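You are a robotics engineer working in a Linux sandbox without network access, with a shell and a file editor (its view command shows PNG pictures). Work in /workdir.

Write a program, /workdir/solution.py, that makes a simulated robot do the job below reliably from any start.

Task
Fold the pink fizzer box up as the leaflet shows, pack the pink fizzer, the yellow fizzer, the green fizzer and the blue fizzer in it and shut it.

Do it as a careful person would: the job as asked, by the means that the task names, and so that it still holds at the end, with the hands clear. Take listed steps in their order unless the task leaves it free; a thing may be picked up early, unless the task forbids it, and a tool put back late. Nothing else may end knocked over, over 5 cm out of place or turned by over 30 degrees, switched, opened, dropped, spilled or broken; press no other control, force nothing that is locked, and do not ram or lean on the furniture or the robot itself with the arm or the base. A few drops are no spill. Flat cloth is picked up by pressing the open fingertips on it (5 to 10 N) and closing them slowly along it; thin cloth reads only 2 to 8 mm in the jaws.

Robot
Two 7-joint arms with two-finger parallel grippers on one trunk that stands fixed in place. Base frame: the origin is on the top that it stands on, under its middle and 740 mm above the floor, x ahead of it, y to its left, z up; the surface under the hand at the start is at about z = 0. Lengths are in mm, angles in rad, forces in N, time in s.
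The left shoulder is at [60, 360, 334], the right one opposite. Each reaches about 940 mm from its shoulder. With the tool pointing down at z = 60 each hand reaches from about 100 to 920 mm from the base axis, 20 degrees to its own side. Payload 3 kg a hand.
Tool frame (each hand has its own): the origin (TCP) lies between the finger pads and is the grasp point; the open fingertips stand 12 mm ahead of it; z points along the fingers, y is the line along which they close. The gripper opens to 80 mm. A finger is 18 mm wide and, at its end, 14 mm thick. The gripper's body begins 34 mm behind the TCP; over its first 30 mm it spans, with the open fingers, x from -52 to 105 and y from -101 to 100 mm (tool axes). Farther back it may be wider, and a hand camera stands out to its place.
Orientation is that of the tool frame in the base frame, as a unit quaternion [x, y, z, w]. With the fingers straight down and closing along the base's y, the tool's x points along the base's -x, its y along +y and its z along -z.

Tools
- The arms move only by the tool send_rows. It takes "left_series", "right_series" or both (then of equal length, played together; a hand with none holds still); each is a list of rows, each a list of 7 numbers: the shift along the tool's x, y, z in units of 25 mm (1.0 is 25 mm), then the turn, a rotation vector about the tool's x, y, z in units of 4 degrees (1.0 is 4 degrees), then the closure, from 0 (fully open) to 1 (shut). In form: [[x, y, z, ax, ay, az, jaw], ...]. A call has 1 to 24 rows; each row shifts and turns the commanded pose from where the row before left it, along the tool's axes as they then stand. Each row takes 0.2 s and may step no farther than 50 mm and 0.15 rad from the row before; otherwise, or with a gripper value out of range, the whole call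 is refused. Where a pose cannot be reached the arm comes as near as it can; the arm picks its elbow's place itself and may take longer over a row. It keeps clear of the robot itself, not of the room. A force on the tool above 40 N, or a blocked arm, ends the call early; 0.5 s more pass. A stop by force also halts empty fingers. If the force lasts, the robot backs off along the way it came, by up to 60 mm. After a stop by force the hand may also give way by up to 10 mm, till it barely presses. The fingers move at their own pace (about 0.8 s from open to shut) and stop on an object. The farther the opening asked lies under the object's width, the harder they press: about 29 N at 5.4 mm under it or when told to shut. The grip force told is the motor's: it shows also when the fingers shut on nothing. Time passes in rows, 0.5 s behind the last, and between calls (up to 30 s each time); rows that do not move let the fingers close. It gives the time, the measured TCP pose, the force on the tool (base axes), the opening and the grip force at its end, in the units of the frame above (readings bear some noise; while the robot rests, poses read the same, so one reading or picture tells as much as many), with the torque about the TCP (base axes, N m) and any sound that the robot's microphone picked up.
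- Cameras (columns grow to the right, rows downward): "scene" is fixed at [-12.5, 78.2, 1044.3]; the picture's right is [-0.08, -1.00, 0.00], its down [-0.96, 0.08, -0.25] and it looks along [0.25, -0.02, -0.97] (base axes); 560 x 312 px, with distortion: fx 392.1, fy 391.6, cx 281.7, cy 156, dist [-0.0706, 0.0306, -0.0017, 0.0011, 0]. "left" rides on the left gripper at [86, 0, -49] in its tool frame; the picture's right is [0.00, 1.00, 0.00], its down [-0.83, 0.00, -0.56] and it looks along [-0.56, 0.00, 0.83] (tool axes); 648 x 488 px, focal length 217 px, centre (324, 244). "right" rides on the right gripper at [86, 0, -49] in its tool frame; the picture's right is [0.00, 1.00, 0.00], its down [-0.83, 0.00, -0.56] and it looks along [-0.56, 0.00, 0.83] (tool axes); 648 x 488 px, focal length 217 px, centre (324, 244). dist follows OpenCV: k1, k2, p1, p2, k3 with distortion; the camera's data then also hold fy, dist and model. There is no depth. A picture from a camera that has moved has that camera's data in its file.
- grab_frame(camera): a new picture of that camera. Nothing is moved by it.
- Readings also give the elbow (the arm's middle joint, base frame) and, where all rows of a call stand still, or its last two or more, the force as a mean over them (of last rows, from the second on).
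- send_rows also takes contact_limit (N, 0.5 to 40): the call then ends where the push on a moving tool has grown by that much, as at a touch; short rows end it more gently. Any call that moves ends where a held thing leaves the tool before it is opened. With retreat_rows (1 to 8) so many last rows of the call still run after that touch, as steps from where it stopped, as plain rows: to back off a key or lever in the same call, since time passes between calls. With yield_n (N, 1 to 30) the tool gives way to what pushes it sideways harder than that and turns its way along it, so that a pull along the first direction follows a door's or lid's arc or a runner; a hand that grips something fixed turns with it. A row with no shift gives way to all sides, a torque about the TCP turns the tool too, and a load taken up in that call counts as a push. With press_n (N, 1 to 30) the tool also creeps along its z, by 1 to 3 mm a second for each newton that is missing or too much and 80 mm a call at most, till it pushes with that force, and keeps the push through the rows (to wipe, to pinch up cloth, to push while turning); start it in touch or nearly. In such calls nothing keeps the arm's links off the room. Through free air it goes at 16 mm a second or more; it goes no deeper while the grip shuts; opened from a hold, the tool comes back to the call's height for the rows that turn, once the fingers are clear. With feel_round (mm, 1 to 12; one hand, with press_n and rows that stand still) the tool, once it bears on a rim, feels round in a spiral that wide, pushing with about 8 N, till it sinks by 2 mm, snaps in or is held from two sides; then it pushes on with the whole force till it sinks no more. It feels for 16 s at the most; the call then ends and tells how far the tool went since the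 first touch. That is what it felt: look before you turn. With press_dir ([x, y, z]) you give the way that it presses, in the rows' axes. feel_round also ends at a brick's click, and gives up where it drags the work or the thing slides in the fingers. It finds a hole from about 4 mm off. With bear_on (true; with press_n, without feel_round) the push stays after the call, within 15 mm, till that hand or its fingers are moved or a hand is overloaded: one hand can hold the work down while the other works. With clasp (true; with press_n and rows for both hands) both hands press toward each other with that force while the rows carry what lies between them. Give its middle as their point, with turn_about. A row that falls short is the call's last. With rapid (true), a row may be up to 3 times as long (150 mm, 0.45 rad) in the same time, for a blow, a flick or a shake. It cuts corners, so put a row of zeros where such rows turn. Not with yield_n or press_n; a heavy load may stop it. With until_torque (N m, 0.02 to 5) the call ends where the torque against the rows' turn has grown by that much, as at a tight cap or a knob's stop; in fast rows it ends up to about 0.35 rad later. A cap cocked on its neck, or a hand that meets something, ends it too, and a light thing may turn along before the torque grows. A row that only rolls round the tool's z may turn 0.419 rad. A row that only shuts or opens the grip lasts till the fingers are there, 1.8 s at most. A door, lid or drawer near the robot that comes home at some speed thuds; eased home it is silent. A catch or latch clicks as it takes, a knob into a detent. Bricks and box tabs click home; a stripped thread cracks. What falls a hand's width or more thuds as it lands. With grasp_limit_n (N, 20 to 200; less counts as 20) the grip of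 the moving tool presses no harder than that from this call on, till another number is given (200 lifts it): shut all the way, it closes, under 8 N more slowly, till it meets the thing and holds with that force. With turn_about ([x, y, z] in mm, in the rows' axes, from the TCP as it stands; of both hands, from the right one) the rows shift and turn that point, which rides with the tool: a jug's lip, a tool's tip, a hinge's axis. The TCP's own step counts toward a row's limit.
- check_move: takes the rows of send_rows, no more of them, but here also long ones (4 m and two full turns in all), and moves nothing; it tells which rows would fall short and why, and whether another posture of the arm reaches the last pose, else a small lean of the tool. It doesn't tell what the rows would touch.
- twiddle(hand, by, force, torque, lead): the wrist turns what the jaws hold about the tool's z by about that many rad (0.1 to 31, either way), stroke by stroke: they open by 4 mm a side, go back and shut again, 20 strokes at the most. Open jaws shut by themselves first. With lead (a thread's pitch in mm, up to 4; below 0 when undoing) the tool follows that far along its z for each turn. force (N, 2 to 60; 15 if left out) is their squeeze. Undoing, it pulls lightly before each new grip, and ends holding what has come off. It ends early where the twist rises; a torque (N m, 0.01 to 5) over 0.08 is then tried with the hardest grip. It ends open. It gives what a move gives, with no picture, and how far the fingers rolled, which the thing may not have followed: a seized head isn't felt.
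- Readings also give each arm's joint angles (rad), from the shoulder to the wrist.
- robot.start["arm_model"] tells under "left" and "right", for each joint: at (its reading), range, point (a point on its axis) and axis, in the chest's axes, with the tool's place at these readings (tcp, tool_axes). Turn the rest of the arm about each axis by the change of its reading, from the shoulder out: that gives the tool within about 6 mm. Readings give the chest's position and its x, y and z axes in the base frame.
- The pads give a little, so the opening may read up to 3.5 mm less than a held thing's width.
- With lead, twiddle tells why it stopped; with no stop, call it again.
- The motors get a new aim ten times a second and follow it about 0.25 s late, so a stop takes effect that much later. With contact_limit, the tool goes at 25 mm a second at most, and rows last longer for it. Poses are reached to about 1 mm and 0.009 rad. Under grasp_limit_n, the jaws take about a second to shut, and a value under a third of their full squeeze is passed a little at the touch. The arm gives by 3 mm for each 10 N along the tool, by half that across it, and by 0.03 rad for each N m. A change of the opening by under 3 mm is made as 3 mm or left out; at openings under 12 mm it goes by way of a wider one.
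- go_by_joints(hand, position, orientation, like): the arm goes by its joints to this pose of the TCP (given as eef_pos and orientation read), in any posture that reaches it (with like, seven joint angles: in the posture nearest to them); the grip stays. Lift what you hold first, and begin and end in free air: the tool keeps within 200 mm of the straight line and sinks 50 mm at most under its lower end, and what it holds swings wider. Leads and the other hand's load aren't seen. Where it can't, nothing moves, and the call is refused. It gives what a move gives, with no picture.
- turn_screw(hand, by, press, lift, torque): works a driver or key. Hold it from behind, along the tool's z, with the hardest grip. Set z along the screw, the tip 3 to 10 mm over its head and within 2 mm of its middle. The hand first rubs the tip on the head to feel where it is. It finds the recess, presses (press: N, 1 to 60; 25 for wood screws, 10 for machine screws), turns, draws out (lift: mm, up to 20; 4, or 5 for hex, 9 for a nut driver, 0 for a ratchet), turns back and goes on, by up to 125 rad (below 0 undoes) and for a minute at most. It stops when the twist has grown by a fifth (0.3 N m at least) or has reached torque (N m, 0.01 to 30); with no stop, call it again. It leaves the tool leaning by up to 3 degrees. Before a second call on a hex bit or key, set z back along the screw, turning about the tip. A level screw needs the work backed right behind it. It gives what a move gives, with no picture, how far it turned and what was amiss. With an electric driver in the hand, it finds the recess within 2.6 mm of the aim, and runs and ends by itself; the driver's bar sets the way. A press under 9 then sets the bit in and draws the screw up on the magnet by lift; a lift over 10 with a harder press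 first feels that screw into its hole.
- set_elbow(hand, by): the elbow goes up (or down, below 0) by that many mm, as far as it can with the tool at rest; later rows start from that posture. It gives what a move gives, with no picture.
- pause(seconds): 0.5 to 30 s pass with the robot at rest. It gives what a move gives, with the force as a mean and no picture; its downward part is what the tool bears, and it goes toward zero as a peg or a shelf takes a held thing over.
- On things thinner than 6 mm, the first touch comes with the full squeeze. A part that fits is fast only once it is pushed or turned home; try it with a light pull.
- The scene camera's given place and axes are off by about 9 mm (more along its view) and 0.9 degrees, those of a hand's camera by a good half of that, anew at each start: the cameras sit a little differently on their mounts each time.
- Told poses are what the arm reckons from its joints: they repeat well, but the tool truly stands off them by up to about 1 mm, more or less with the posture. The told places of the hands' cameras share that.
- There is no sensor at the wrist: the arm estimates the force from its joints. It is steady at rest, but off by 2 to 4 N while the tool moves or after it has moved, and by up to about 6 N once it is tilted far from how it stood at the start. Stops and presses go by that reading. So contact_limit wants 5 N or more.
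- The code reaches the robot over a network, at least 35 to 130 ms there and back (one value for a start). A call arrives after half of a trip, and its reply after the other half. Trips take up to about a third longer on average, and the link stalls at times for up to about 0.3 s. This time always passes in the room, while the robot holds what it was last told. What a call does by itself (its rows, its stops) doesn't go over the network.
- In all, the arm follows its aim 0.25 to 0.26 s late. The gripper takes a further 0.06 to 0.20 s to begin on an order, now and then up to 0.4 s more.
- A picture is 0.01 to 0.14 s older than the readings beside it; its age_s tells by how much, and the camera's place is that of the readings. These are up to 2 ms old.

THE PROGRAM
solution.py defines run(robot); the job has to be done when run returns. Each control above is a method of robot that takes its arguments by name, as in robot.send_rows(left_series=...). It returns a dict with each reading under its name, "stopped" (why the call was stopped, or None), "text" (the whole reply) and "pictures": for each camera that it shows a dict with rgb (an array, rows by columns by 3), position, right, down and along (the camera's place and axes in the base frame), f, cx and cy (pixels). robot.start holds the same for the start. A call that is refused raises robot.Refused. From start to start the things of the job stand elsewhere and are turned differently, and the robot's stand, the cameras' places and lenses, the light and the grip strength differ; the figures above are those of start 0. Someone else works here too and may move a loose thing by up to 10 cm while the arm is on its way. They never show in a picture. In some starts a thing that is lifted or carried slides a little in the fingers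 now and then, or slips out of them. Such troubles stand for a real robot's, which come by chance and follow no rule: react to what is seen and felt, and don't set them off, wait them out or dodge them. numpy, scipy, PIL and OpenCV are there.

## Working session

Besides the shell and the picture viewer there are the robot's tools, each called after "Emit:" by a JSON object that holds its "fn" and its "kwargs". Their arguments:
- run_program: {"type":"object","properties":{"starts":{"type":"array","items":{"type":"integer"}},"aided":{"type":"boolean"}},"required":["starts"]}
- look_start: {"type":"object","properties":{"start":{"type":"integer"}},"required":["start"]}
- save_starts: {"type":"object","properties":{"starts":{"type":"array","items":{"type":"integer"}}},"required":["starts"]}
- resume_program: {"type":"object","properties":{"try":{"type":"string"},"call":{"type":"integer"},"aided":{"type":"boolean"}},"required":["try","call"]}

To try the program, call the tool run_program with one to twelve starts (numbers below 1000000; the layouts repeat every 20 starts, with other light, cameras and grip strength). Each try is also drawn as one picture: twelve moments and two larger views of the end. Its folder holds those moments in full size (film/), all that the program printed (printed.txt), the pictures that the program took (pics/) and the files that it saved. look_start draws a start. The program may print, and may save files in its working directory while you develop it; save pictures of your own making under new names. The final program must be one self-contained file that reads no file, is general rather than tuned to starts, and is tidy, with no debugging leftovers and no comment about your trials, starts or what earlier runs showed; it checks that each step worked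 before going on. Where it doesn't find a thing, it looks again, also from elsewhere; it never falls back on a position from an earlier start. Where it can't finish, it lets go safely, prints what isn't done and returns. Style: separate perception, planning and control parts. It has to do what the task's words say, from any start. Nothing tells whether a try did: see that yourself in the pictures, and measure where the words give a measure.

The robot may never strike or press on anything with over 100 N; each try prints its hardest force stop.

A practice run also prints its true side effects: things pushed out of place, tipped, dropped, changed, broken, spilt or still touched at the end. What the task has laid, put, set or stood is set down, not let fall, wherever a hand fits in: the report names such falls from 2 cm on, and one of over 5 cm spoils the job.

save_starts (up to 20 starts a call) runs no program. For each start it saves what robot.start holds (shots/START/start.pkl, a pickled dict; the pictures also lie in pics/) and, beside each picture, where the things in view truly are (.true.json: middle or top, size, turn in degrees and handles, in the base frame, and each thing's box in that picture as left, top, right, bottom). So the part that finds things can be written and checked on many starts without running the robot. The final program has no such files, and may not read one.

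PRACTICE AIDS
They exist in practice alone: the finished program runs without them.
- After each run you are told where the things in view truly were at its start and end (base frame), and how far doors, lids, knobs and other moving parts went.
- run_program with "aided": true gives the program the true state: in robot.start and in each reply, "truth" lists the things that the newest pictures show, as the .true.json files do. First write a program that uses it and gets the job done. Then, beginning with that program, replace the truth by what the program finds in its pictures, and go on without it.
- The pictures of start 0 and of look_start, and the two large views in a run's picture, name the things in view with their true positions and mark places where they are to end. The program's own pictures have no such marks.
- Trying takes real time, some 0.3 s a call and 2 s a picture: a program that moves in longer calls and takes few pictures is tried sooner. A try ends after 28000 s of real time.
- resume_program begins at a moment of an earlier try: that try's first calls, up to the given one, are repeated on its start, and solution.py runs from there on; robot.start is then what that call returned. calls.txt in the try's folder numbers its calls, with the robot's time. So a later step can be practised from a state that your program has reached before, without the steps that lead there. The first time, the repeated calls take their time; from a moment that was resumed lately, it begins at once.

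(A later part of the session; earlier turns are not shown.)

```bash
cd /workdir; cat src/30_planning.py
```

```text
# ======================================================================================
# Planning: which hand does what and in which posture, and where the box should lie
# ======================================================================================

TRAVEL_HEIGHT = 250.0
WATCH = {"left": tool_at((350, 130, TRAVEL_HEIGHT), 90, -15),
         "right": tool_at((400, -220, TRAVEL_HEIGHT), -90, -15)}
SURVEY = [{hand: tool_at((x, y * side - 20, 340), camera * side, -18) for hand, side in OWN_SIDE.items()}
          for x, y, camera in ((400, 230, 180), (380, 190, 90), (410, 200, 10))]
ASIDE = {hand: tool_at((330, 330 * side, 400), 90 * side) for hand, side in OWN_SIDE.items()}
AWAY = {hand: tool_at((340, 640 * side, 400), 90 * side) for hand, side in OWN_SIDE.items()}

# Until the table has been seen, its far part counts as taken up to the leaflet's height.
UNSEEN = [(x, y, z) for y in range(-700, 800, 25) for x in range(500, 701, 25)
          for z in np.arange(LEAFLET[2], 600 if x == 700 else 270, 25)]


class Trouble(Exception):
    """A step could not be planned or did not go as planned."""


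def manners(spins=(0, 180), leans=(0,)):
    """Ways of holding the hand, turned and leant about its fingertips, that do the same work."""
    return [Pose((0, 0, TIP - 6.5 * abs(sind(lean))), turn(UP, spin) @ turn((0, 1, 0), lean))
            @ Pose((0, 0, -TIP)) for spin in spins for lean in leans]


def held(pose, manner):
    return (pose @ manner).opened(pose.width)


def entry_over(hand, pose, alone):
    """Where a hand travels to before it comes down to a pose: above it, and away from the shoulders."""
    x, y, z = pose.p * (1, OWN_SIDE[hand], 1)
    if z >= TRAVEL_HEIGHT:
        return pose
    inward = np.clip(255 - np.hypot(x - 60, y + 360), 25, 75) * OWN_SIDE[hand]
    return pose.raised_to(TRAVEL_HEIGHT).moved(alone * np.clip(280 - x, 0, 90), inward)


@dataclass
class Role:
    """One hand's part in a step: its key poses, in a frame that is fixed to the box."""

    frame: Pose
    keys: list
    manners: list = field(default_factory=manners)
    hand_gap: float = 10.0      # how near this hand may come to the other hand


@dataclass
class Course:
    """One way for one arm to play a role."""

    hand: str
    manner: Pose
    entry: Pose
    posture: np.ndarray     # at the entry
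    spheres: np.ndarray     # by pose: the entry, halfway down, then the role's keys
    merit: float


def goals_of(cast):
    return {course.hand: (course.entry, course.posture) for course in cast}


def arm_gaps(first, second, hand_gap=np.inf):
    """The least gap between two arms for each pair of their sphere sets.

    The two hands themselves don't count as long as they stay `hand_gap` apart.
    """
    a, b = first.reshape(-1, 3), second.reshape(-1, 3)
    squares = (a * a).sum(1)[:, None] + (b * b).sum(1) - 2 * a @ b.T
    count, links = len(Arm.RADII), len(Arm.LINKS)
    gaps = np.sqrt(np.abs(squares)).reshape(-1, count, len(b) // count, count)
    gaps -= (Arm.RADII[:, None] + Arm.RADII)[:, None]
    hands = gaps[:, links:, :, links:]
    hands[hands > hand_gap] = np.inf
    return gaps.min(1).min(-1).reshape(first.shape[:-2] + second.shape[:-2])


class Planner:
    def __init__(self, start):
        self.arms = {hand: Arm(hand, start) for hand in HANDS}
        self.watching = {hand: self.easy_posture(hand, WATCH[hand]) for hand in HANDS}
        self.aside = {hand: self.easy_posture(hand, ASIDE[hand]) for hand in HANDS}
        self.failed = []        # courses that the robot could not follow
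        self.set_obstacles(UNSEEN)

    def set_obstacles(self, points):
        """Takes the surface points of all that must not be touched; adds the trunk."""
        self.obstacles = cKDTree(np.vstack([points, TRUNK]))
        self.idle = {hand: [replace(course, merit=course.merit - 60 * i)
                            for i, pose in enumerate((WATCH, ASIDE, AWAY))
                            for course in self.courses(hand, [pose[hand]], [Pose()])] for hand in HANDS}

    def clearance(self, spheres):
        distance = self.obstacles.query(spheres, distance_upper_bound=120)[0]
        return (distance - Arm.RADII).min(-1)

    def courses(self, hand, keys, choices, spare=0, alone=True):
        """The best ways for an arm to go through these poses, in any of these manners."""
        arm, entry = self.arms[hand], entry_over(hand, keys[0], alone)
        starts = []
        for manner in choices:
            if any(course.hand == hand and np.linalg.norm(course.entry.p - entry.p) < 20
                   and np.linalg.norm(spin_between(course.entry, held(entry, manner))) < 0.1
                   for course in self.failed):
                continue
            q = arm.postures(held(entry, manner), 90)
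            q = q[(abs(q[:, 0] - 0.8) < 1.7) & (abs(q[:, 2]) < 1.3) & (abs(q[:, 4]) < 1.75)
                  & (arm.margin(q) > 0.22 + 0.02 * spare)]
            starts += [(manner, posture) for posture in q[::1 + len(q) // 8]]
        if not starts:
            return []
        poses = [entry, Pose((entry.p + keys[0].p) / 2, entry.R)] + keys
        offsets = np.array([manner.p for manner, _ in starts])
        track = [np.array([posture for _, posture in starts])]
        for a, b in zip(poses, poses[1:]):
            track.append(arm.follow(track[-1], b.apply(offsets) - a.apply(offsets), spin_between(a, b)))
        track = np.array(track)
        spheres = arm.spheres(track).astype(np.float32)
        margin, room = arm.margin(track).min(0), self.clearance(spheres).min(0)
        heights = (spheres[..., 2] - Arm.RADII).min(0)
        good = ((margin > 0.12 + 0.07 * spare) & (room > 8 + 6 * spare)
                & (abs(np.diff(track, axis=0)).max((0, 2)) < 1.6) & (track[..., 3].min(0) > 0.85)
                & ((arm.slack(track) > 0.04) | (abs(track[..., 2]) < 0.9)).all(0)
                & (heights[:, :len(Arm.LINKS)].min(1) > 55) & (heights[:, :-2].min(1) > 5))
        merit = (100 * np.minimum(margin, 0.4) + 0.6 * np.minimum(room, 40)
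                 + 100 * np.minimum(arm.slack(track).min(0), 0) - 8 * abs(track[..., [2, 4]]).max(0).sum(1))
        return [Course(hand, manner, held(entry, manner), posture, spheres[:, i], merit[i])
                for i, (manner, posture) in enumerate(starts) if good[i]]

    def cast(self, frame, roles, spare=0):
        """Gives each role a hand and a posture. Returns the two hands' courses, or None.

        The higher `spare`, the more room has to be left to spare.
        """
        casts, hand_gap = [], min(role.hand_gap for role in roles)
        keys = [[frame @ role.frame @ key for key in role.keys] for role in roles]
        for hand in HANDS:
            if len(roles) > 1 and (keys[0][0].p[1] - keys[1][0].p[1]) * OWN_SIDE[hand] < -140:
                continue
            firsts = self.courses(hand, keys[0], roles[0].manners, spare, len(roles) == 1)
            seconds = firsts and (self.idle[OTHER[hand]] if len(roles) == 1 else
                                  self.courses(OTHER[hand], keys[1], roles[1].manners, spare, False))
            if not seconds:
                continue
            a, b = (np.array([course.spheres for course in courses]) for courses in (firsts, seconds))
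            gaps = np.min([arm_gaps(a[:, i], b[:, i], hand_gap) for i in (0, 1, 2, -1)], 0)
            merit = np.add.outer(*([course.merit for course in courses] for courses in (firsts, seconds)))
            hope = np.where(gaps < 12 + 8 * spare, -np.inf, merit + np.minimum(gaps, 70))
            for index in np.argsort(-hope, None)[:min(12, np.isfinite(hope).sum())]:
                i, j = np.unravel_index(index, hope.shape)
                gap = min(gaps[i, j], arm_gaps(a[i, 2:], b[j, 2:], hand_gap).min())
                if gap >= 12 + 8 * spare:
                    casts.append((merit[i, j] + min(gap, 70), (firsts[i], seconds[j])))
        for _, cast in sorted(casts, key=lambda entry: -entry[0])[:4]:
            if self.route(self.watching, goals_of(cast))[1] > 3:
                return cast
        return None

    def suits(self, box, step, spare):
        """Whether a step can be done where the box lies. If it can be had, the place should also
        leave the box room to give way, and be near a station before the first fold."""
        if spare > 0.7 and (self.obstacles.query(box.edge_points(10))[0].min() < 15
                            or max(box.folds.values()) < 10 and apart(box.place, *step.stations) > 100 - 40 * spare):
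            return False
        return self.cast(box.frame, step.roles(box), spare) is not None

    def way_up(self, now, rises):
        """The shifts by which the hands best rise by so much, away from all that is near."""
        sideways = np.array([0 * UP] + [length * heading(azimuth) for length in (35, 80)
                                        for azimuth in range(0, 360, 45)])
        shifts = {hand: sideways * (rises[hand] > 0) + rises[hand] * UP for hand in HANDS}
        postures = {hand: np.tile(now[hand], (len(sideways), 1)) for hand in HANDS}
        merit = -0.1 * np.add.outer(*[np.linalg.norm(sideways, axis=1)] * 2)
        for _ in range(4):
            spheres, room = [], []
            for hand, arm in self.arms.items():
                postures[hand] = arm.follow(postures[hand], shifts[hand] / 4)
                spheres.append(arm.spheres(postures[hand]))
                shoulder = np.linalg.norm(spheres[-1] - self.arms[OTHER[hand]].shoulder, axis=2) - Arm.RADII
                room.append(np.min([self.clearance(spheres[-1]), shoulder.min(1) - 130,
                                    200 * arm.margin(postures[hand]), 20 + 200 * arm.slack(postures[hand])], 0))
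            least = np.minimum(arm_gaps(*spheres), np.minimum.outer(*room))
            merit -= 0.1 * np.maximum(0, 35 - least) ** 2
        best = np.unravel_index(merit.argmax(), merit.shape)
        return {hand: shifts[hand][i] for hand, i in zip(HANDS, best)}

    def easy_posture(self, hand, pose):
        """The posture for a pose in free air with the elbow upright."""
        q = self.arms[hand].postures(pose, 300)
        q = q[(abs(q[:, 0] - 0.8) < 1.9) & (self.arms[hand].margin(q) > 0.22)]
        if not len(q):
            raise Trouble("a pose is out of reach")
        return q[np.argmin(abs(q[:, 2]) + 0.3 * abs(q[:, 4]))]

    def route(self, now, goals, barred=()):
        """Orders the joint moves to `goals` (hand: pose and posture), stepping aside if need be.

        The first move is to none of the `barred` poses. Returns the moves and the least gap.
        """
        direct = [(hand, *goal) for hand, goal in goals.items()]
        aside = [(hand, ASIDE[hand], self.aside[hand]) for hand in goals]
        best = (), -np.inf
        for count in range(len(aside) + 1):
            for first, then in itertools.product(itertools.permutations(aside, count),
                                                 itertools.permutations(direct)):
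                state, least = dict(now), -np.inf if (first + then)[0][1] in barred else np.inf
                for hand, _, posture in first + then:
                    swept = self.arms[hand].spheres(np.linspace(state[hand], posture, 16)[1:])
                    still = self.arms[OTHER[hand]].spheres(state[OTHER[hand]])
                    least = min(least, arm_gaps(swept, still).min(), self.clearance(swept).min())
                    state[hand] = posture
                if least > best[1]:
                    best = first + then, least
            if best[1] > 8:
                break
        return best


def plan_grasps(planner, centre, around):
    """The best few grasps of a fizzer: within an arm's reach, and clear of the points around it."""
    around, rated = cKDTree(around), []
    fingers = [(0, sign * y, z) for sign in (1, -1) for y, z in ((36, TIP - 3), (42, -5), (48, -25))]
    for camera, lean in itertools.product(range(0, 360, 15), (0, 16, -16, -30)):
        grasp = tool_at(centre - (3.5 - 0.06 * abs(lean)) * UP, camera, lean, width=58)
        body = around.query(grasp.apply([bead for _, bead, _ in Arm.HAND[:-2]]))[0]
        room = min(around.query(grasp.apply(fingers))[0].min() - 10,
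                   (body - Arm.RADII[len(Arm.LINKS):-2]).min() + 6)
        if room > -2:
            merits = [course.merit for hand in HANDS
                      for course in planner.courses(hand, [grasp.raised_to(60), grasp.raised_to(80)], [Pose()])]
            if merits:
                rated.append((max(merits) + 6 * min(room, 7) - 0.8 * abs(lean), grasp.moved(z=2.5 * (room < 3))))
    grasps = []
    for _, grasp in sorted(rated, key=lambda entry: -entry[0]):
        if all(grasp.R[:, 0] @ other.R[:, 0] < 0.7 for other in grasps):
            grasps.append(grasp)
    return grasps[:4]


class Floor:
    """The room that the blank has on the table, by its place (x, y, yaw)."""

    LOW, CELL, SHAPE = np.array([-200, -800, 0]), np.array([10, 10, 5]), (110, 170, 72)

    def __init__(self, obstacles, box, margin):
        """Below zero, `margin` lets the blank brush past things. What it covers already counts as free."""
        points, cell = box.placed((0, 0, 0)).edge_points(25), self.CELL[0]
        covers = [np.unique(np.rint(points @ turn(UP, yaw)[:2].T / cell).astype(int), axis=0)
                  for yaw in range(0, 360, self.CELL[2])]
        taken = np.zeros(self.SHAPE[:2], np.uint8)
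        taken[self.cells(obstacles[obstacles[:, 2] < 70])[:2]] = 1
        if margin < 0:
            taken = cv2.erode(np.uint8(ndimage.binary_fill_holes(cv2.dilate(taken, disc(2)))), disc(3))
        i, j, k = self.cells(box.place)
        cv2.fillConvexPoly(taken, cv2.convexHull(np.int32(covers[k][:, ::-1] + (j, i))), 0)
        distance = np.pad(ndimage.distance_transform_edt(1 - taken) * cell, 32)
        self.room = np.dstack([np.min([distance[i:i + self.SHAPE[0], j:j + self.SHAPE[1]] for i, j in cover + 32], 0)
                               for cover in covers])
        self.margin = max(margin, cell)

    def cells(self, places):
        i, j, k = np.moveaxis(np.rint((places - self.LOW) / self.CELL).astype(int), -1, 0)
        return i.clip(0, self.SHAPE[0] - 1), j.clip(0, self.SHAPE[1] - 1), k % self.SHAPE[2]

    def explore(self, place, stations, ways, barred, depth=6):
        """Searches breadth first where the blank gets by sliding along parts of the ways.

        It goes on from the places nearest to the `stations` and from a sample of the others.
        `ways` holds shifts in the blank's own frame, by way and stride; `barred` holds places, each
        with a mask of the shifts that can't be made near it. Returns the places found and, for
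        each, the way and stride of all its slides.
        """
        places, paths, found, trails = np.array([place], float), np.zeros((1, 0, 2), int), [], []
        seen = np.zeros(np.array(self.SHAPE) // 2, bool)
        for _ in range(depth):
            x, y, yaw = places.T[..., None, None]
            ends = np.stack([x + cosd(yaw) * ways[..., 0] - sind(yaw) * ways[..., 1],
                             y + sind(yaw) * ways[..., 0] + cosd(yaw) * ways[..., 1],
                             yaw + ways[..., 2]], -1)
            least = np.minimum(self.margin, self.room[self.cells(places)])[:, None, None]
            clear = np.minimum.accumulate(self.room[self.cells(ends)] >= least, -1)
            clear &= (abs(ends[..., 0] - 360) < 160) & (abs(ends[..., 1]) < 330)
            for near, mask in barred:
                clear[apart(places, near) < (45 if found else 1)] &= ~mask
            stride, origin, way = np.nonzero(np.moveaxis(clear, 2, 0))
            cells = np.ravel_multi_index(np.array(self.cells(ends[origin, way, stride])) // 2, seen.shape)
            cells, new = np.unique(cells, return_index=True)
            new = new[~seen.flat[cells]]
            seen.flat[cells] = True
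            places = ends[origin[new], way[new], stride[new]]
            paths = np.hstack([paths[origin[new]], np.c_[way, stride][new, None]])
            found.append(places)
            trails += list(paths)
            order, beam = np.argsort(apart(places, *stations)), 600000 // ways.size
            order = np.r_[order[:beam], order[beam::1 + len(order) // beam]]
            places, paths = places[order], paths[order]
        return np.vstack(found), trails


def plan_slide(planner, floor, box, steps, slides, spare, patience):
    """The first of the slides that lead to a place where the arms have room for one of the steps, or None.

    It tries so many places at the most, beginning at the steps' stations.
    """
    def playable(slide, at, way=np.zeros((1, 3))):
        return planner.cast(at.frame, replace(slide, way=way).roles(at), min(spare, 0)) is not None

    def roomy(place):
        if apart(place, *cramped) < 12 + 0.25 * len(cramped) or len(cramped) > patience:
            return False
        if any(planner.suits(box.placed(place), step, spare + 0.6) for step in steps):
            return True
        cramped.append(place)
        return False

    def snag_in(trail):
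        at, mask = box, np.zeros(ways.shape[:2], bool)
        for way, stride in trail:
            if not playable(slides[way], at, ways[way, :stride + 1]):
                mask[way, 2 * stride // 3:] = True
                if not playable(slides[way], at):
                    mask[[slide.spot is slides[way].spot for slide in slides]] = True
                return at.place, mask
            at = at.slid(ways[way, stride])
        return None

    ways, stations, cramped, barred = np.array([slide.way for slide in slides]), steps[0].stations, [box.place], []
    while len(barred) < 60:
        places, trails = floor.explore(box.place, stations, ways, barred)
        cost = [70 * len(trail) for trail in trails] + 0.25 * apart(places, box.place) + apart(places, *stations)
        clear = floor.room[floor.cells(places)] >= floor.margin
        best = next((i for i in np.argsort(cost) if clear[i] and roomy(places[i])), None)
        if best is None:
            break
        barred.append(snag_in(trails[best]))
        if barred[-1] is None:
            way, stride = trails[best][0]
            log('   slide',way,stride,'to',places[best],'in',len(trails[best]),'tested',len(cramped),len(barred),'level',spare,floor.margin)  # DEV
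            return replace(slides[way], way=ways[way, :stride + 1])
    return None


def plan_move(planner, box, steps, kinds):
    """One of the steps, or else a slide of the box that makes room for them; with less to spare if need be."""
    for spare, margin, patience in ((0.8, 22, 40), (0.8, 10, 40), (0, 10, 200), (-0.7, -10, 300)):
        for step in steps:
            if planner.suits(box, step, spare):
                return step
        floor = Floor(planner.obstacles.data, box, margin)
        for slides in filter(None, [kind.choices(box) for kind in kinds]):
            slide = plan_slide(planner, floor, box, steps, slides, spare, patience)
            if slide:
                return slide
    raise Trouble("no place was found where the arms have room")
```

```bash
cd /workdir; cat src/40_control.py src/60_job.py
```

```text
# ======================================================================================
# Control: the two hands, driven by poses
# ======================================================================================

STIFFNESS = 2.6     # N for each mm by which a hand is aimed into what it touches


class Halted(Trouble):
    """A move ended early."""


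def row_between(start, goal):
    """The row that takes a hand from one aim to the next."""
    return np.r_[(goal.p - start.p) @ start.R / 25, np.degrees(spin_between(start, goal)) @ start.R / 4,
                 np.clip(1 - goal.width / WIDE, 0, 1)].tolist()


class Drive:
    """Turns poses in the base frame into the robot's calls and keeps its readings."""

    def __init__(self, robot):
        self.robot, self.reading, self.heard = robot, robot.start, ""
        self.aims = {hand: self.pose(hand) for hand in HANDS}

    def pose(self, hand):
        return Pose(self.reading[f"{hand}_eef_pos"],
                    Rotation.from_quat(self.reading[f"{hand}_orientation"]).as_matrix(),
                    self.reading[f"{hand}_width"])

    def force(self, hand):
        return np.array(self.reading[f"{hand}_ft_force"])

    def postures(self):
        return {hand: np.array(self.reading[f"{hand}_joint angles"]) for hand in HANDS}

    def picture(self, camera):
        return self.robot.grab_frame(camera=camera)["pictures"][camera]

    def move(self, paths, step=40.0, despite=("blocked",), **options):
        """Takes each hand through its poses, `step` mm a row, and goes on `despite` some stops."""
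        aims, restarts = self._subdivide(paths, step), 0
        while aims:
            batch, done = [dict(self.aims)] + aims[:24], 24
            self.aims.update(batch[-1])
            try:
                self._call(self.robot.send_rows, **options,
                           **{f"{hand}_series": [row_between(a[hand], b[hand]) for a, b in zip(batch, batch[1:])]
                              for hand in paths})
            except Halted as halt:
                row, restarts = re.match(r"stopped in row (\d+)", str(halt)), restarts + 1
                if not row or restarts > 2 or not any(words in str(halt) for words in despite):
                    raise
                done = int(row[1]) - 1
            aims = self._subdivide({hand: [aim[hand] for aim in aims[done:]] for hand in paths}, step)

    def _subdivide(self, paths, step):
        """The hands' aims row by row; they keep in step with each other."""
        aims = [self.aims]
        for goals in zip(*paths.values()):
            legs = [(hand, aims[-1][hand], goal, spin_between(aims[-1][hand], goal))
                    for hand, goal in zip(paths, goals)]
            count = int(np.ceil(max(max(np.linalg.norm(goal.p - start.p) / step, np.linalg.norm(spin) / 0.13, 1)
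                                    for _, start, goal, spin in legs) - 1e-6))
            for part in np.arange(1, count + 1) / count:
                aims.append({hand: Pose(start.p + part * (goal.p - start.p),
                                        Rotation.from_rotvec(part * spin).as_matrix() @ start.R,
                                        start.width if goal.width is None else goal.width)
                             for hand, start, goal, spin in legs})
        return aims[1:]

    def by_joints(self, hand, pose, posture):
        if abs(self.postures()[hand] - posture).max() > 0.02:
            self.aims[hand] = pose.opened(self.aims[hand].width)
            self._call(self.robot.go_by_joints, hand=hand, position=pose.p.tolist(),
                       orientation=Rotation.from_matrix(pose.R).as_quat().tolist(),
                       like=posture.tolist())

    def wait(self, seconds):
        self._call(self.robot.pause, seconds=seconds)

    def _call(self, control, **arguments):
        try:
            self.reading = control(**arguments)
            self.heard += self.reading["text"]
            reason = self.reading["stopped"]
            reason = next((line for line in self.reading["text"].splitlines() if "out of reach" in line), reason)
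        except self.robot.Refused as refusal:
            reason = f"refused: {refusal}"
        for hand in HANDS:
            self.aims[hand] = (self.pose(hand) if reason else self._true_aim(hand)).opened(self.aims[hand].width)
        if reason:
            raise Halted(reason)

    def _true_aim(self, hand):
        """The robot cuts rows short to keep its hands apart. That shows as a lag that no force explains."""
        aim, pose, force = self.aims[hand], self.pose(hand), self.force(hand)
        load = np.linalg.norm(force)
        if (np.linalg.norm(pose.p - aim.p) < 2.5 + load / 2
                and np.degrees(np.linalg.norm(spin_between(pose, aim))) < 2 + load / 5):
            return aim
        log('   resync', hand, pose.p - aim.p, force, '%.1f' % np.degrees(np.linalg.norm(spin_between(pose, aim))))  # DEV
        return pose.moved(*-force * (1 - 3 / max(load, 3)) / STIFFNESS)


@dataclass(eq=False)
class Hand:
    """A hand as a step sees it: in the frame of its role, whatever the manner in which it is held."""

    drive: Drive
    name: str
    frame: Pose
    manner: Pose

    def outward(self, pose):
        return held(self.frame @ pose, self.manner)

    def inward(self, pose):
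        return held(self.frame.inverse() @ pose, self.manner.inverse())

    @property
    def aim(self):
        return self.inward(self.drive.aims[self.name])

    @property
    def pose(self):
        return self.inward(self.drive.pose(self.name))

    @property
    def force(self):
        return self.frame.R.T @ self.drive.force(self.name)

    def go(self, *poses, **options):
        together({self: poses}, **options)

    def grip(self, width):
        self.go(self.aim.opened(width))

    def skim(self, poses, **options):
        """Goes through poses just above the table, and a little higher if a finger catches on it."""
        try:
            self.go(*poses, **options)
        except Halted as halt:
            if "force" not in str(halt):
                raise
            reached = np.argmin([np.linalg.norm(pose.p - self.pose.p) for pose in poses])
            self.go(self.aim.moved(z=2), *[pose.moved(z=1) for pose in poses[reached:]], **options)

    def touch(self, pose):
        """Goes toward a pose until something bears the hand."""
        try:
            self.go(pose, step=2, contact_limit=6)
        except Halted as halt:
            if "left the tool" in str(halt):
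                raise

    def press(self, pose, force):
        """Comes down to a pose in touch and bears on it."""
        self.go(pose.moved(z=14), step=25)
        idle = self.force[2]
        self.go(pose.moved(z=-0.6 * force / STIFFNESS), step=3)
        missing = force - (self.force[2] - idle)
        if missing > 0.85 * force:
            raise Trouble("the hand found nothing to bear on")
        self.go(self.aim.moved(z=-missing / STIFFNESS), step=2)


def together(paths, **options):
    drive = next(iter(paths)).drive
    drive.move({hand.name: [hand.outward(pose) for pose in poses]
                for hand, poses in paths.items()}, **options)


# ======================================================================================
# The job
# ======================================================================================

RAISE_LID = [RaiseWall("back wall", word) for word in HANDS]
SHUT = [Shut(word) for word in HANDS]
# The stages in the leaflet's order. Within a stage, a group comes after the groups before it.
FOLDING = {
    "the sides are not folded up":
        [[FoldAgainstStop(f"{word} side", f"{OTHER[word]} side", (148, 81, 72), (320, -188, 176), (320, -180, 2))
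          for word in HANDS]],
    "the ears are not turned in": [FoldEar.choices()],
    "the front wall is not latched":
        [[RaiseWall("front wall", word) for word in HANDS], [RollFront(word) for word in HANDS]],
    "the lid's wings and flap are not folded":
        [[FoldAgainstStop(f"{word} lid wing", f"{OTHER[word]} lid wing", (161, 88, 87), (322, 0, 175))
          for word in HANDS] + [FoldAgainstStop("lid flap", "front wall", (96, 62, 40), (345, -60, 190))]],
}
MOST_TRIES, MOST_MOVES = 7, 40


class Job:
    def __init__(self, robot):
        self.drive, self.planner, self.eyes = Drive(robot), Planner(robot.start), Eyes()
        self.tries, self.set_down, self.false_alarm = Counter(), set(), False

    def travel(self, goals):
        """Takes the arms through free air to `goals`, by another route where one is refused."""
        barred = []
        for _ in range(8):
            moves, gap = self.planner.route(self.drive.postures(), goals, barred)
            if gap < -8:
                self.climb(dict.fromkeys(HANDS, 30.0))
                barred = []
                continue
            try:
                for hand, pose, posture in moves:
                    self.drive.by_joints(hand, pose, posture)
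                return
            except Halted:
                barred.append(pose)
        raise Trouble("there is no clear way for the arms")

    def climb(self, rises):
        shifts = self.planner.way_up(self.drive.postures(), rises)
        paths = {hand: [self.drive.aims[hand].moved(*shifts[hand]).opened(WIDE)] for hand in HANDS}
        try:
            self.drive.move(paths, step=30)
        except Halted:
            for hand in HANDS:
                with suppress(Halted):
                    self.drive.move({hand: paths[hand]}, step=30)

    def let_go(self):
        """Opens the fingers wherever they may be pinching the card."""
        aims = self.drive.aims
        with suppress(Halted):
            self.drive.move({hand: [aim.opened(max(aim.width, 30))] for hand, aim in aims.items()})

    def rise(self):
        """Takes the hands straight up out of the box, then apart to the travel height."""
        aims = self.drive.aims
        if min(aim.p[2] for aim in aims.values()) < 70:
            with suppress(Halted):
                self.drive.move({hand: [aims[hand].raised_to(75)] for hand in HANDS}, step=25)
        for _ in range(3):
            rises = {hand: max(0, TRAVEL_HEIGHT - aims[hand].p[2]) for hand in HANDS}
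            if max(rises.values()) > 15:
                self.climb(rises)

    def views_from(self, poses):
        self.travel({hand: (pose, self.planner.easy_posture(hand, pose)) for hand, pose in poses.items()})
        return [self.eyes.view(hand, self.drive.picture(hand)) for hand in HANDS]

    def survey(self):
        """Looks the table over from several sides, and from farther out if something is missing."""
        with suppress(Halted):
            self.drive.move({hand: [self.drive.aims[hand].raised_to(350)] for hand in HANDS})
        views = [view for poses in SURVEY for view in self.views_from(poses)]
        for poses in (WATCH, ASIDE, AWAY):
            views += self.views_from(poses)
            if self.eyes.survey(views):
                self.planner.set_obstacles(self.eyes.obstacles)
                return
        raise Trouble("the flat box, the leaflet and the four fizzers were not all found")

    def look(self, expected, fizzers):
        """Finds the box again, and the fizzers if asked; from elsewhere too where that isn't sure."""
        self.rise()
        views, found = [], False
        for poses in (WATCH, *SURVEY, ASIDE, AWAY):
            views += self.views_from(poses)
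            if not found:
                box, sureness = self.eyes.find_box(views, expected)
                seen(box, sureness)  # DEV
                found = sureness > (0.88 if len(views) < 8 else 0.65)
                if found:
                    self.eyes.move_box(box)
            if found and (not fizzers or self.eyes.find_fizzers(views)):
                self.planner.set_obstacles(self.eyes.obstacles)
                return
        raise Trouble(f"{'a fizzer' if found else 'the box'} was not found again")

    def attempt(self, step):
        """Brings the hands to a step, plays it unless the box has been moved, and looks at what came of it."""
        box, roles = self.eyes.box, step.roles(self.eyes.box)
        cast = self.planner.cast(box.frame, roles) or self.planner.cast(box.frame, roles, -0.7)
        expected, alarm = box, False
        log('==', step.title, step.way[-1] if hasattr(step, 'way') else '', *[c.hand[0] + mn(c.manner) for c in cast])  # DEV
        try:
            self.travel(goals_of(cast))
            hands = [Hand(self.drive, course.hand, box.frame @ role.frame, course.manner)
                     for course, role in zip(cast, roles)]
            together({hand: [role.keys[0].raised_to(90)] for hand, role in zip(hands, roles)}, step=25)
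            jq(self)  # DEV
            if isinstance(step, Pack):
                self.set_down.discard(step.colour)
            elif not self.false_alarm:
                alarm = not self.eyes.box_has_stayed([self.eyes.view(hand.name, self.drive.picture(hand.name))
                                                      for hand in hands])
            if not alarm:
                expected = step.outcome(box)
                step.play(box, *hands)
            if isinstance(step, Pack):
                self.set_down.add(step.colour)
        except Trouble as trouble:
            print(f"While {step.title}: {trouble}")
            log('   TROUBLE', str(trouble)[:60])  # DEV
            if re.search("out of reach|blocked|no clear way", str(trouble)):
                self.planner.failed += [course for course in cast[:len(roles)]
                                        if f"{OTHER[course.hand]} hand" not in str(trouble)]
            self.let_go()
        self.look(expected, isinstance(step, Pack) or step in RAISE_LID)
        self.false_alarm = alarm and apart(box.place, self.eyes.box.place) < 4

    def work_off(self, due_steps):
        """Does steps, sliding the box to where there is room for them, until none is due."""
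        for _ in range(MOST_MOVES):
            steps = due_steps()
            if not steps:
                return
            step = plan_move(self.planner, self.eyes.box, steps, (Drag, Shove))
            self.tries[step.title] += step in steps
            if self.tries[step.title] > MOST_TRIES:
                break
            self.attempt(step)
        raise Trouble(f"{step.title} did not work")

    def first_due(self, groups):
        due = [[step for step in group if step.due(self.eyes.box, self.tries[step.title])] for group in groups]
        return next(filter(None, due), [])

    def due_packing(self):
        """A fizzer in the box comes first if it is in the way or was not set down there."""
        inside = [colour for colour in COLOURS if self.eyes.box.holds(self.eyes.fizzers[colour])]
        for colour in inside:
            if colour not in self.set_down or colour in Pack.misplaced(self.eyes):
                steps = Pack.choices(self.eyes, self.planner, colour)
                if steps and self.tries[steps[0].title] < MOST_TRIES - 2:
                    return steps
        for colour in COLOURS:
            if colour not in inside:
                steps = Pack.choices(self.eyes, self.planner, colour)
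                if not steps:
                    raise Trouble(f"no hand gets at the {colour} fizzer")
                return steps
        return []


def run(robot):
    job = Job(robot)
    stages = {lack: partial(job.first_due, groups) for lack, groups in FOLDING.items()}
    stages["the fizzers are not all packed"] = lambda: job.first_due([RAISE_LID]) or job.due_packing()
    stages["the lid is not shut"] = partial(job.first_due, [RAISE_LID, SHUT])
    try:
        resume(job, stages)  # DEV
        job.survey()
        for lack in list(stages):
            job.work_off(stages[lack])
            del stages[lack]
        print("The box is folded, packed and shut.")
    except Trouble as trouble:
        job.let_go()
        job.rise()
        print(f"Stopped, because {trouble}. Not done: {'; '.join(stages)}.")
        log('GIVE UP', trouble)  # DEV
```

```bash
cd /workdir; sed -n 1,330p src/50_steps.py
```

```text
# ======================================================================================
# The steps. Each tells whether it is due and what should come of it, gives the hands'
# roles and plays them. Poses are in the frame of a crease: x along the flat panel, z up.
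# ======================================================================================

SETTING_TIME = 9.0      # s; a fold that is held this long springs back less


def pad_at(x, z, roll=3.0, width=WIDE):
    """The outer finger's pad at a point, facing the crease."""
    return tool_at((x, 0, z), 90, 0, roll, width, (0, width / 2, TIP))


def back_at(x, z, roll=0.0, width=WIDE):
    """The inner finger's back at a point, facing the crease."""
    return tool_at((x, 0, z), 90, 0, roll, width, (0, -width / 2 - FINGER, TIP))


def flanks_at(x, z, lean=14.0, width=60.0):
    """The flanks of both fingertips at a point, facing the crease."""
    return tool_at((x, 0, z), 0, lean, 0, width, (-9, 0, TIP - 2.5))


def finger_at(x, y, z, lean):
    """The flank of one fingertip at a point, facing the crease; the hand is off to that side."""
    return tool_at((x, y, z), 0, lean, 0, WIDE, (-9, np.sign(y) * (WIDE + FINGER) / 2, TIP - 2.5))


def set_down(hand, pose):
    """Comes to a pose at the table from outside the blank, without scraping."""
    over = pose.moved(z=3)
    hand.go(over.moved(x=10, z=1), over, over, pose, step=3)


def pinch_at(y, pitch=0.0, width=0.0):
    """Both pads on an upright wall."""
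    return tool_at((0, y, 16), 90, pitch, 0, width)


def take_wall(hand, pinch):
    """Comes down astride a leaning wall and pinches it upright."""
    astride = pinch.moved(x=6).opened(54)
    hand.go(astride.raised_to(75), astride, step=20)
    hand.go(pinch.opened(16), pinch.opened(16))
    hand.grip(0)
    if not 0.5 < hand.pose.width < 6:
        raise Trouble("the wall is not in the fingers")


def leave_wall(hand):
    hand.grip(24)
    hand.go(hand.aim.moved(x=6).opened(54), hand.aim.moved(x=6, z=4).opened(54), step=4)


@dataclass(eq=False)
class Shove:
    """Slides the flat blank along a way, with one pad against a spot of its edge."""

    spot: Pose
    way: np.ndarray
    title = "shoving the blank to where the arms have room"
    SPOTS = ([(125, y, 0) for y in (-55, -15, 20, 54)] + [(123, 88, 0), (123, -92, 0)]
             + [(112, 178, 0), (112, 220, 0), (0, 290, 90), (45, 290, 90), (0, -167, -90),
                (45, -170, -90), (99, -128, -90)])

    @classmethod
    def choices(cls, box):
        """For each spot that lies flat, the way that the blank takes when it is pushed inward there."""
        centre, gyration, stride = np.array([0.0, 54.0, 0.0]), 145.0, 12.0
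        shoves, edges = [], cKDTree(box.placed((0, 0, 0)).edge_points(2))
        for x, y, azimuth in cls.SPOTS + [(-x, y, 180 - a) for x, y, a in cls.SPOTS if x]:
            spot = on_table(x, y, azimuth)
            inward = -heading(azimuth)
            lever = np.cross(spot.p - centre, inward)[2]
            advance = stride / (1 + (lever / gyration) ** 2)
            spin = np.degrees(advance * lever / gyration**2)
            middle, way = centre, []
            for yaw in spin * np.arange(1, 23):
                middle = middle + turn(UP, yaw - spin / 2) @ inward * advance
                way.append([*(middle - turn(UP, yaw) @ centre)[:2], yaw])
            if edges.query(spot.p)[0] < 4.5:
                shoves.append(cls(spot, np.array(way)))
        return shoves

    def outcome(self, box):
        return box.slid(self.way[-1])

    @property
    def stroke(self):
        return [on_table(*place) @ self.spot @ pad_at(0, 1.0) for place in self.way]

    def roles(self, box):
        stroke = self.stroke
        return [Role(Pose(), [self.spot @ pad_at(8, 1), stroke[len(stroke) // 2], stroke[-1]])]

    def play(self, box, hand):
        hand.go(self.spot @ pad_at(8, 14), step=25)
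        hand.go(self.spot @ pad_at(6, 1.0), step=3)
        hand.skim(self.stroke, step=7)
        st('  shoved', hand)  # DEV
        hand.go(self.stroke[-1] @ Pose((0, 5, -2)))


@dataclass(eq=False)
class Drag:
    """Slides the box along a way by one of its raised sides."""

    side: str
    spot: Pose
    way: np.ndarray
    title = "dragging the box to where the arms have room"

    @classmethod
    def choices(cls, box):
        """Once the lid is raised, the hand keeps clear of it and above the fizzers."""
        offsets, z = ((-20,), 9) if box.folds["back wall"] > 20 else ((25, -25), 0)
        spots = [(f"{word} side", pinch_at(-y * side).moved(z=z)) for y in offsets for word, side in OWN_SIDE.items()]
        shifts = np.array([shift for shift in itertools.product(range(-2, 3), repeat=3)
                           if np.gcd.reduce(shift) == 1])
        shifts = shifts / np.linalg.norm(shifts, axis=1)[:, None] * (18, 18, 6)
        return [cls(side, spot, np.outer(np.arange(1, 17), shift))
                for side, spot in spots if box.folds[side] > 50 for shift in shifts]

    def outcome(self, box):
        return box.slid(self.way[-1])

    @property
    def stroke(self):
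        frame = BLANK[self.side].frame
        return [frame.inverse() @ on_table(*place) @ frame @ self.spot for place in self.way]

    def roles(self, box):
        stroke = self.stroke
        return [Role(BLANK[self.side].frame, [self.spot, stroke[len(stroke) // 2], stroke[-1]])]

    def play(self, box, hand):
        take_wall(hand, self.spot)
        hand.go(*[pose.moved(z=2) for pose in self.stroke], self.stroke[-1])
        st('  dragged', hand)  # DEV
        hand.frame = hand.frame @ self.stroke[-1] @ self.spot.inverse()
        leave_wall(hand)


class FoldAgainstStop:
    """Folds an outer panel far over, while the other hand stops the blank's opposite edge.

    Nothing fits under a flat panel. So a pad is first pushed hard against its edge and
    draws it up by friction, while the other finger keeps the rest down. That leaves the
    edge high enough for the pad to get behind it and to take it round the crease.
    """

    PUSH, BEAR = 28.0, 4.0
    FLAT, STARTED, PRISE, HALFWAY = 7.0, 14.0, 32.0, 52.0

    def __init__(self, name, opposite, angles, *stations):
        """`angles` tells how far to fold, where the panel should then stay, and how much will do."""
        self.name, self.opposite, self.length, self.stations = name, opposite, BLANK[name].length, stations
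        self.overfold, self.staying, self.enough = angles
        self.title = f"folding the {name} up"

    def outcome(self, box):
        return box.folded({self.name: self.staying if box.folds[self.opposite] >= self.STARTED else 21.0})

    def due(self, box, tries):
        folds = box.folds
        if any(folds[name] > 25 for name in CREASES if BLANK[name].parent == self.name):
            return False
        if folds[self.opposite] < self.STARTED:
            return folds[self.name] < self.STARTED
        return folds[self.name] < self.enough - 3 * max(0, tries - 2)

    def prising(self, angle, reach=0.0, level=0.0):
        """The pad against the cut edge of the panel when that is bent by `angle`."""
        roll = -np.degrees((self.length * sind(min(angle, 25)) - CARD) / (WIDE + FINGER))
        return pad_at(self.length * cosd(angle) + reach, level + self.length * sind(angle), roll)

    def folding(self, angle):
        """The pad behind the panel's edge; it is aimed deeper by what the arms give."""
        roll = np.interp(angle, (70, 135), (5, 20))
        give = np.interp(angle, (25, 50, 125, 150), (18, 10, 7, 0))
        slope = min(90 - roll, 90) if angle < 90 - roll else angle
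        x = self.length * cosd(angle) + CARD / 2 * sind(angle) - 9 * cosd(slope)
        z = self.length * sind(angle) + CARD / 2 * (1 - cosd(angle)) - 9 * sind(slope)
        return pad_at(x - give, max(z, 4), roll, 40)

    def stopping(self, box):
        """The other hand above its place, as a stop while prising, and while folding."""
        panel, opposite, fold = BLANK[self.name], BLANK[self.opposite], box.folds[self.opposite]
        if fold > 35:
            return [flanks_at(opposite.length * cosd(min(fold, 70)) + 14, 16),
                    flanks_at(4, 6.5, 4), flanks_at(4, 9)]
        span = np.linalg.norm(panel.frame.p - opposite.frame.p) + self.length + opposite.length
        edge = opposite.length * (cosd(fold) + 0.38 * sind(fold))
        place = back_at(edge + 2, -1.3 if fold < self.STARTED else 2, -1,
                        np.clip(2 * (275 - span), 16, WIDE))
        return [place.moved(x=14, z=14), place, place]

    def roles(self, box):
        above, firm, leaning = self.stopping(box)
        worker = Role(BLANK[self.name].frame, [self.folding(max(box.folds[self.name], 12)).moved(x=30),
                                               self.folding(90), self.folding(self.overfold)],
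                      manners(leans=(0, -18, 18)))
        stop = Role(BLANK[self.opposite].frame, [above, leaning],
                    manners([0] if box.folds[self.opposite] > 35 else [0, 180]), hand_gap=-40)
        if box.folds[self.name] < self.FLAT:
            worker.keys[:1] = self.prising(0, 12, 2), self.prising(self.PRISE)
            worker.manners = manners()
            stop.keys.insert(1, firm)
        return [worker, stop]

    def play(self, box, worker, stop):
        above, firm, leaning = self.stopping(box)
        together({worker: [self.roles(box)[0].keys[0].moved(z=12)], stop: [above]}, step=20)
        if box.folds[self.name] < self.FLAT:
            self.prise(worker, stop, firm)
        set_down(stop, leaning)
        start = max(box.folds[self.name], 12)
        end = self.overfold if box.folds[self.opposite] >= self.STARTED else self.HALFWAY
        arc = [self.folding(angle) for angle in np.arange(end, start - 3, -7)]
        worker.go(self.folding(start).moved(x=30, z=12), self.folding(start).moved(x=26), step=4)
        worker.go(*arc[::-1], step=6)
        if end == self.overfold:
            worker.drive.wait(SETTING_TIME)
        st('  fold', worker, stop, pt=(0, 20, 12))  # DEV
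        worker.go(*arc[:len(arc) // 2], arc[len(arc) // 2].moved(x=15), step=12)
        stop.go(leaning.moved(z=5), leaning.moved(z=5), above)

    def prise(self, hand, stop, place):
        pad, risen = (0, WIDE / 2, TIP), 0.0
        for drift in (0, 2, 4):
            set_down(stop, place)
            hand.go(self.prising(0, 9 + drift, 4), self.prising(0, 8 + drift, -1.5), step=3)
            table = level = top = hand.pose.apply(pad)[2]
            reach = -14.0
            for _ in range(6):
                hand.go(self.prising(0, reach, level - self.BEAR / STIFFNESS), step=1.5)
                if hand.force[0] > self.PUSH - 3:
                    break
                reach -= min(8.0, 2 * (self.PUSH - hand.force[0]) / STIFFNESS)
                level -= 0.7 * (self.BEAR - hand.force[2]) / STIFFNESS
            st('  push %.0f %.1f' % (reach, level), hand, pt=pad)  # DEV
            for angles in (np.linspace(0, 24, 14), np.linspace(26, self.PRISE, 4)):
                hand.go(*[self.prising(angle, reach, level) for angle in angles])
                st('  up', hand, pt=pad)  # DEV
                top = hand.pose.apply(pad)[2] if hand.force[0] > self.PUSH / 2 else top
            stop.go(place.moved(z=3), step=2)
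            hand.go(self.prising(self.PRISE, 8, 12), step=4)
            st('  prised')  # DEV
            risen += top - table
            if risen > 0.42 * self.length:
                return
        raise Trouble(f"the {self.name} slipped off the pad")


class FoldEar:
    """Sweeps an ear in with shut fingers, while the other hand holds the far end down.

    The hand turns with the ear. The fingers' sloping backs would tilt the side inward and
    dig the ear's corner into the blank; their flanks don't.
    """

    stations = [(320, -160, 188)]

    def __init__(self, name, spot):
        self.name, self.title = name, f"turning the {name} in"
        self.hold = Role(Pose(), [tool_at((*spot, CARD), width=WIDE)], manners((0, 90, 180, 270), (-18, 18)))
        self.overfold, self.staying, self.enough = (136, 85, 74) if "front" in name else (143, 90, 86)

    @classmethod
    def choices(cls):
        return [cls(name, (x * np.sign(BLANK[name].crease[0]), y)) for name in CREASES if "ear" in name
                for x, y in ((-45, 227), (0, 199) if "front" in name else (-25, -112))]

    def outcome(self, box):
        return box.folded({self.name: self.staying})

    def due(self, box, tries):
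        return box.folds[self.name] < self.enough - 3 * tries

    def sweep(self, box):
        ear, poses = BLANK[self.name], []
        mirror = np.array([*np.sign(ear.crease), 1])
        for angle in np.linspace(-16, self.overfold, 22):
            side = box.folds[ear.parent] + np.interp(angle, (0, 20, 60), (0, 4, -2))
            radius, height = (np.interp(angle, (40, 110), ends) for ends in ((42, 35), (13, 21)))
            root = np.array([81.5 + 38 * cosd(side), 70.7, height])
            point = root + radius * heading(90 + angle) + 15 * heading(angle)
            x, y, _ = heading(np.clip(angle, 5, 65)) * mirror
            poses.append(tool_at(point * mirror, np.degrees(np.arctan2(y, x)), width=0))
        return poses

    def roles(self, box):
        return [Role(Pose(), self.sweep(box)[::7]), self.hold]

    def play(self, box, worker, holder):
        holder.press(*self.hold.keys, 16)
        sweep = self.sweep(box)
        worker.go(sweep[0].raised_to(75), *sweep, step=25)
        worker.drive.wait(SETTING_TIME)
        st('  ear', worker, holder)  # DEV
        worker.go(*sweep[:10:-2])


class RaiseWall:
    """One hand lifts the box by a side, so that the other gets under the far end of a wall's strip."""

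    LIFT = 31.0

    def __init__(self, name, word):
        self.name, self.side, self.title = name, f"{word} side", f"raising the {name}"
        self.front, sign = name == "front wall", 1 if word == "right" else -1
        if self.front:
            self.strip, self.end, self.aside, self.run_up = 92.0, 70.0, 52 * sign, 20.0
            self.pinch, self.stations = pinch_at(45 * sign, 8 * sign), [(325, -205, 180)]
        else:
            self.strip, self.end, self.aside, self.run_up = 181.0, 95.0, -45 * sign, 46.0
            self.pinch, self.stations = pinch_at(-10 * sign, -15 * sign), [(335, -130, 185)]

    def outcome(self, box):
        return box.folded({self.name: 31} if self.front else {self.name: 41, "lid": 8})

    def due(self, box, tries):
        return box.folds[self.name] + box.curl / 2 < 14 if self.front else box.folds[self.name] < 24

    def under(self, angle):
        x, z = self.strip * cosd(angle) - 8, max(12, self.strip * sind(angle) - 9)
        if self.front:
            return flanks_at(x, z, 20, 10).moved(y=self.aside)
        upright = np.interp(angle, (25, 85), (0, 1))
        return finger_at(x + 9 * upright, self.aside, z + 2 - 21 * upright, 27)
```

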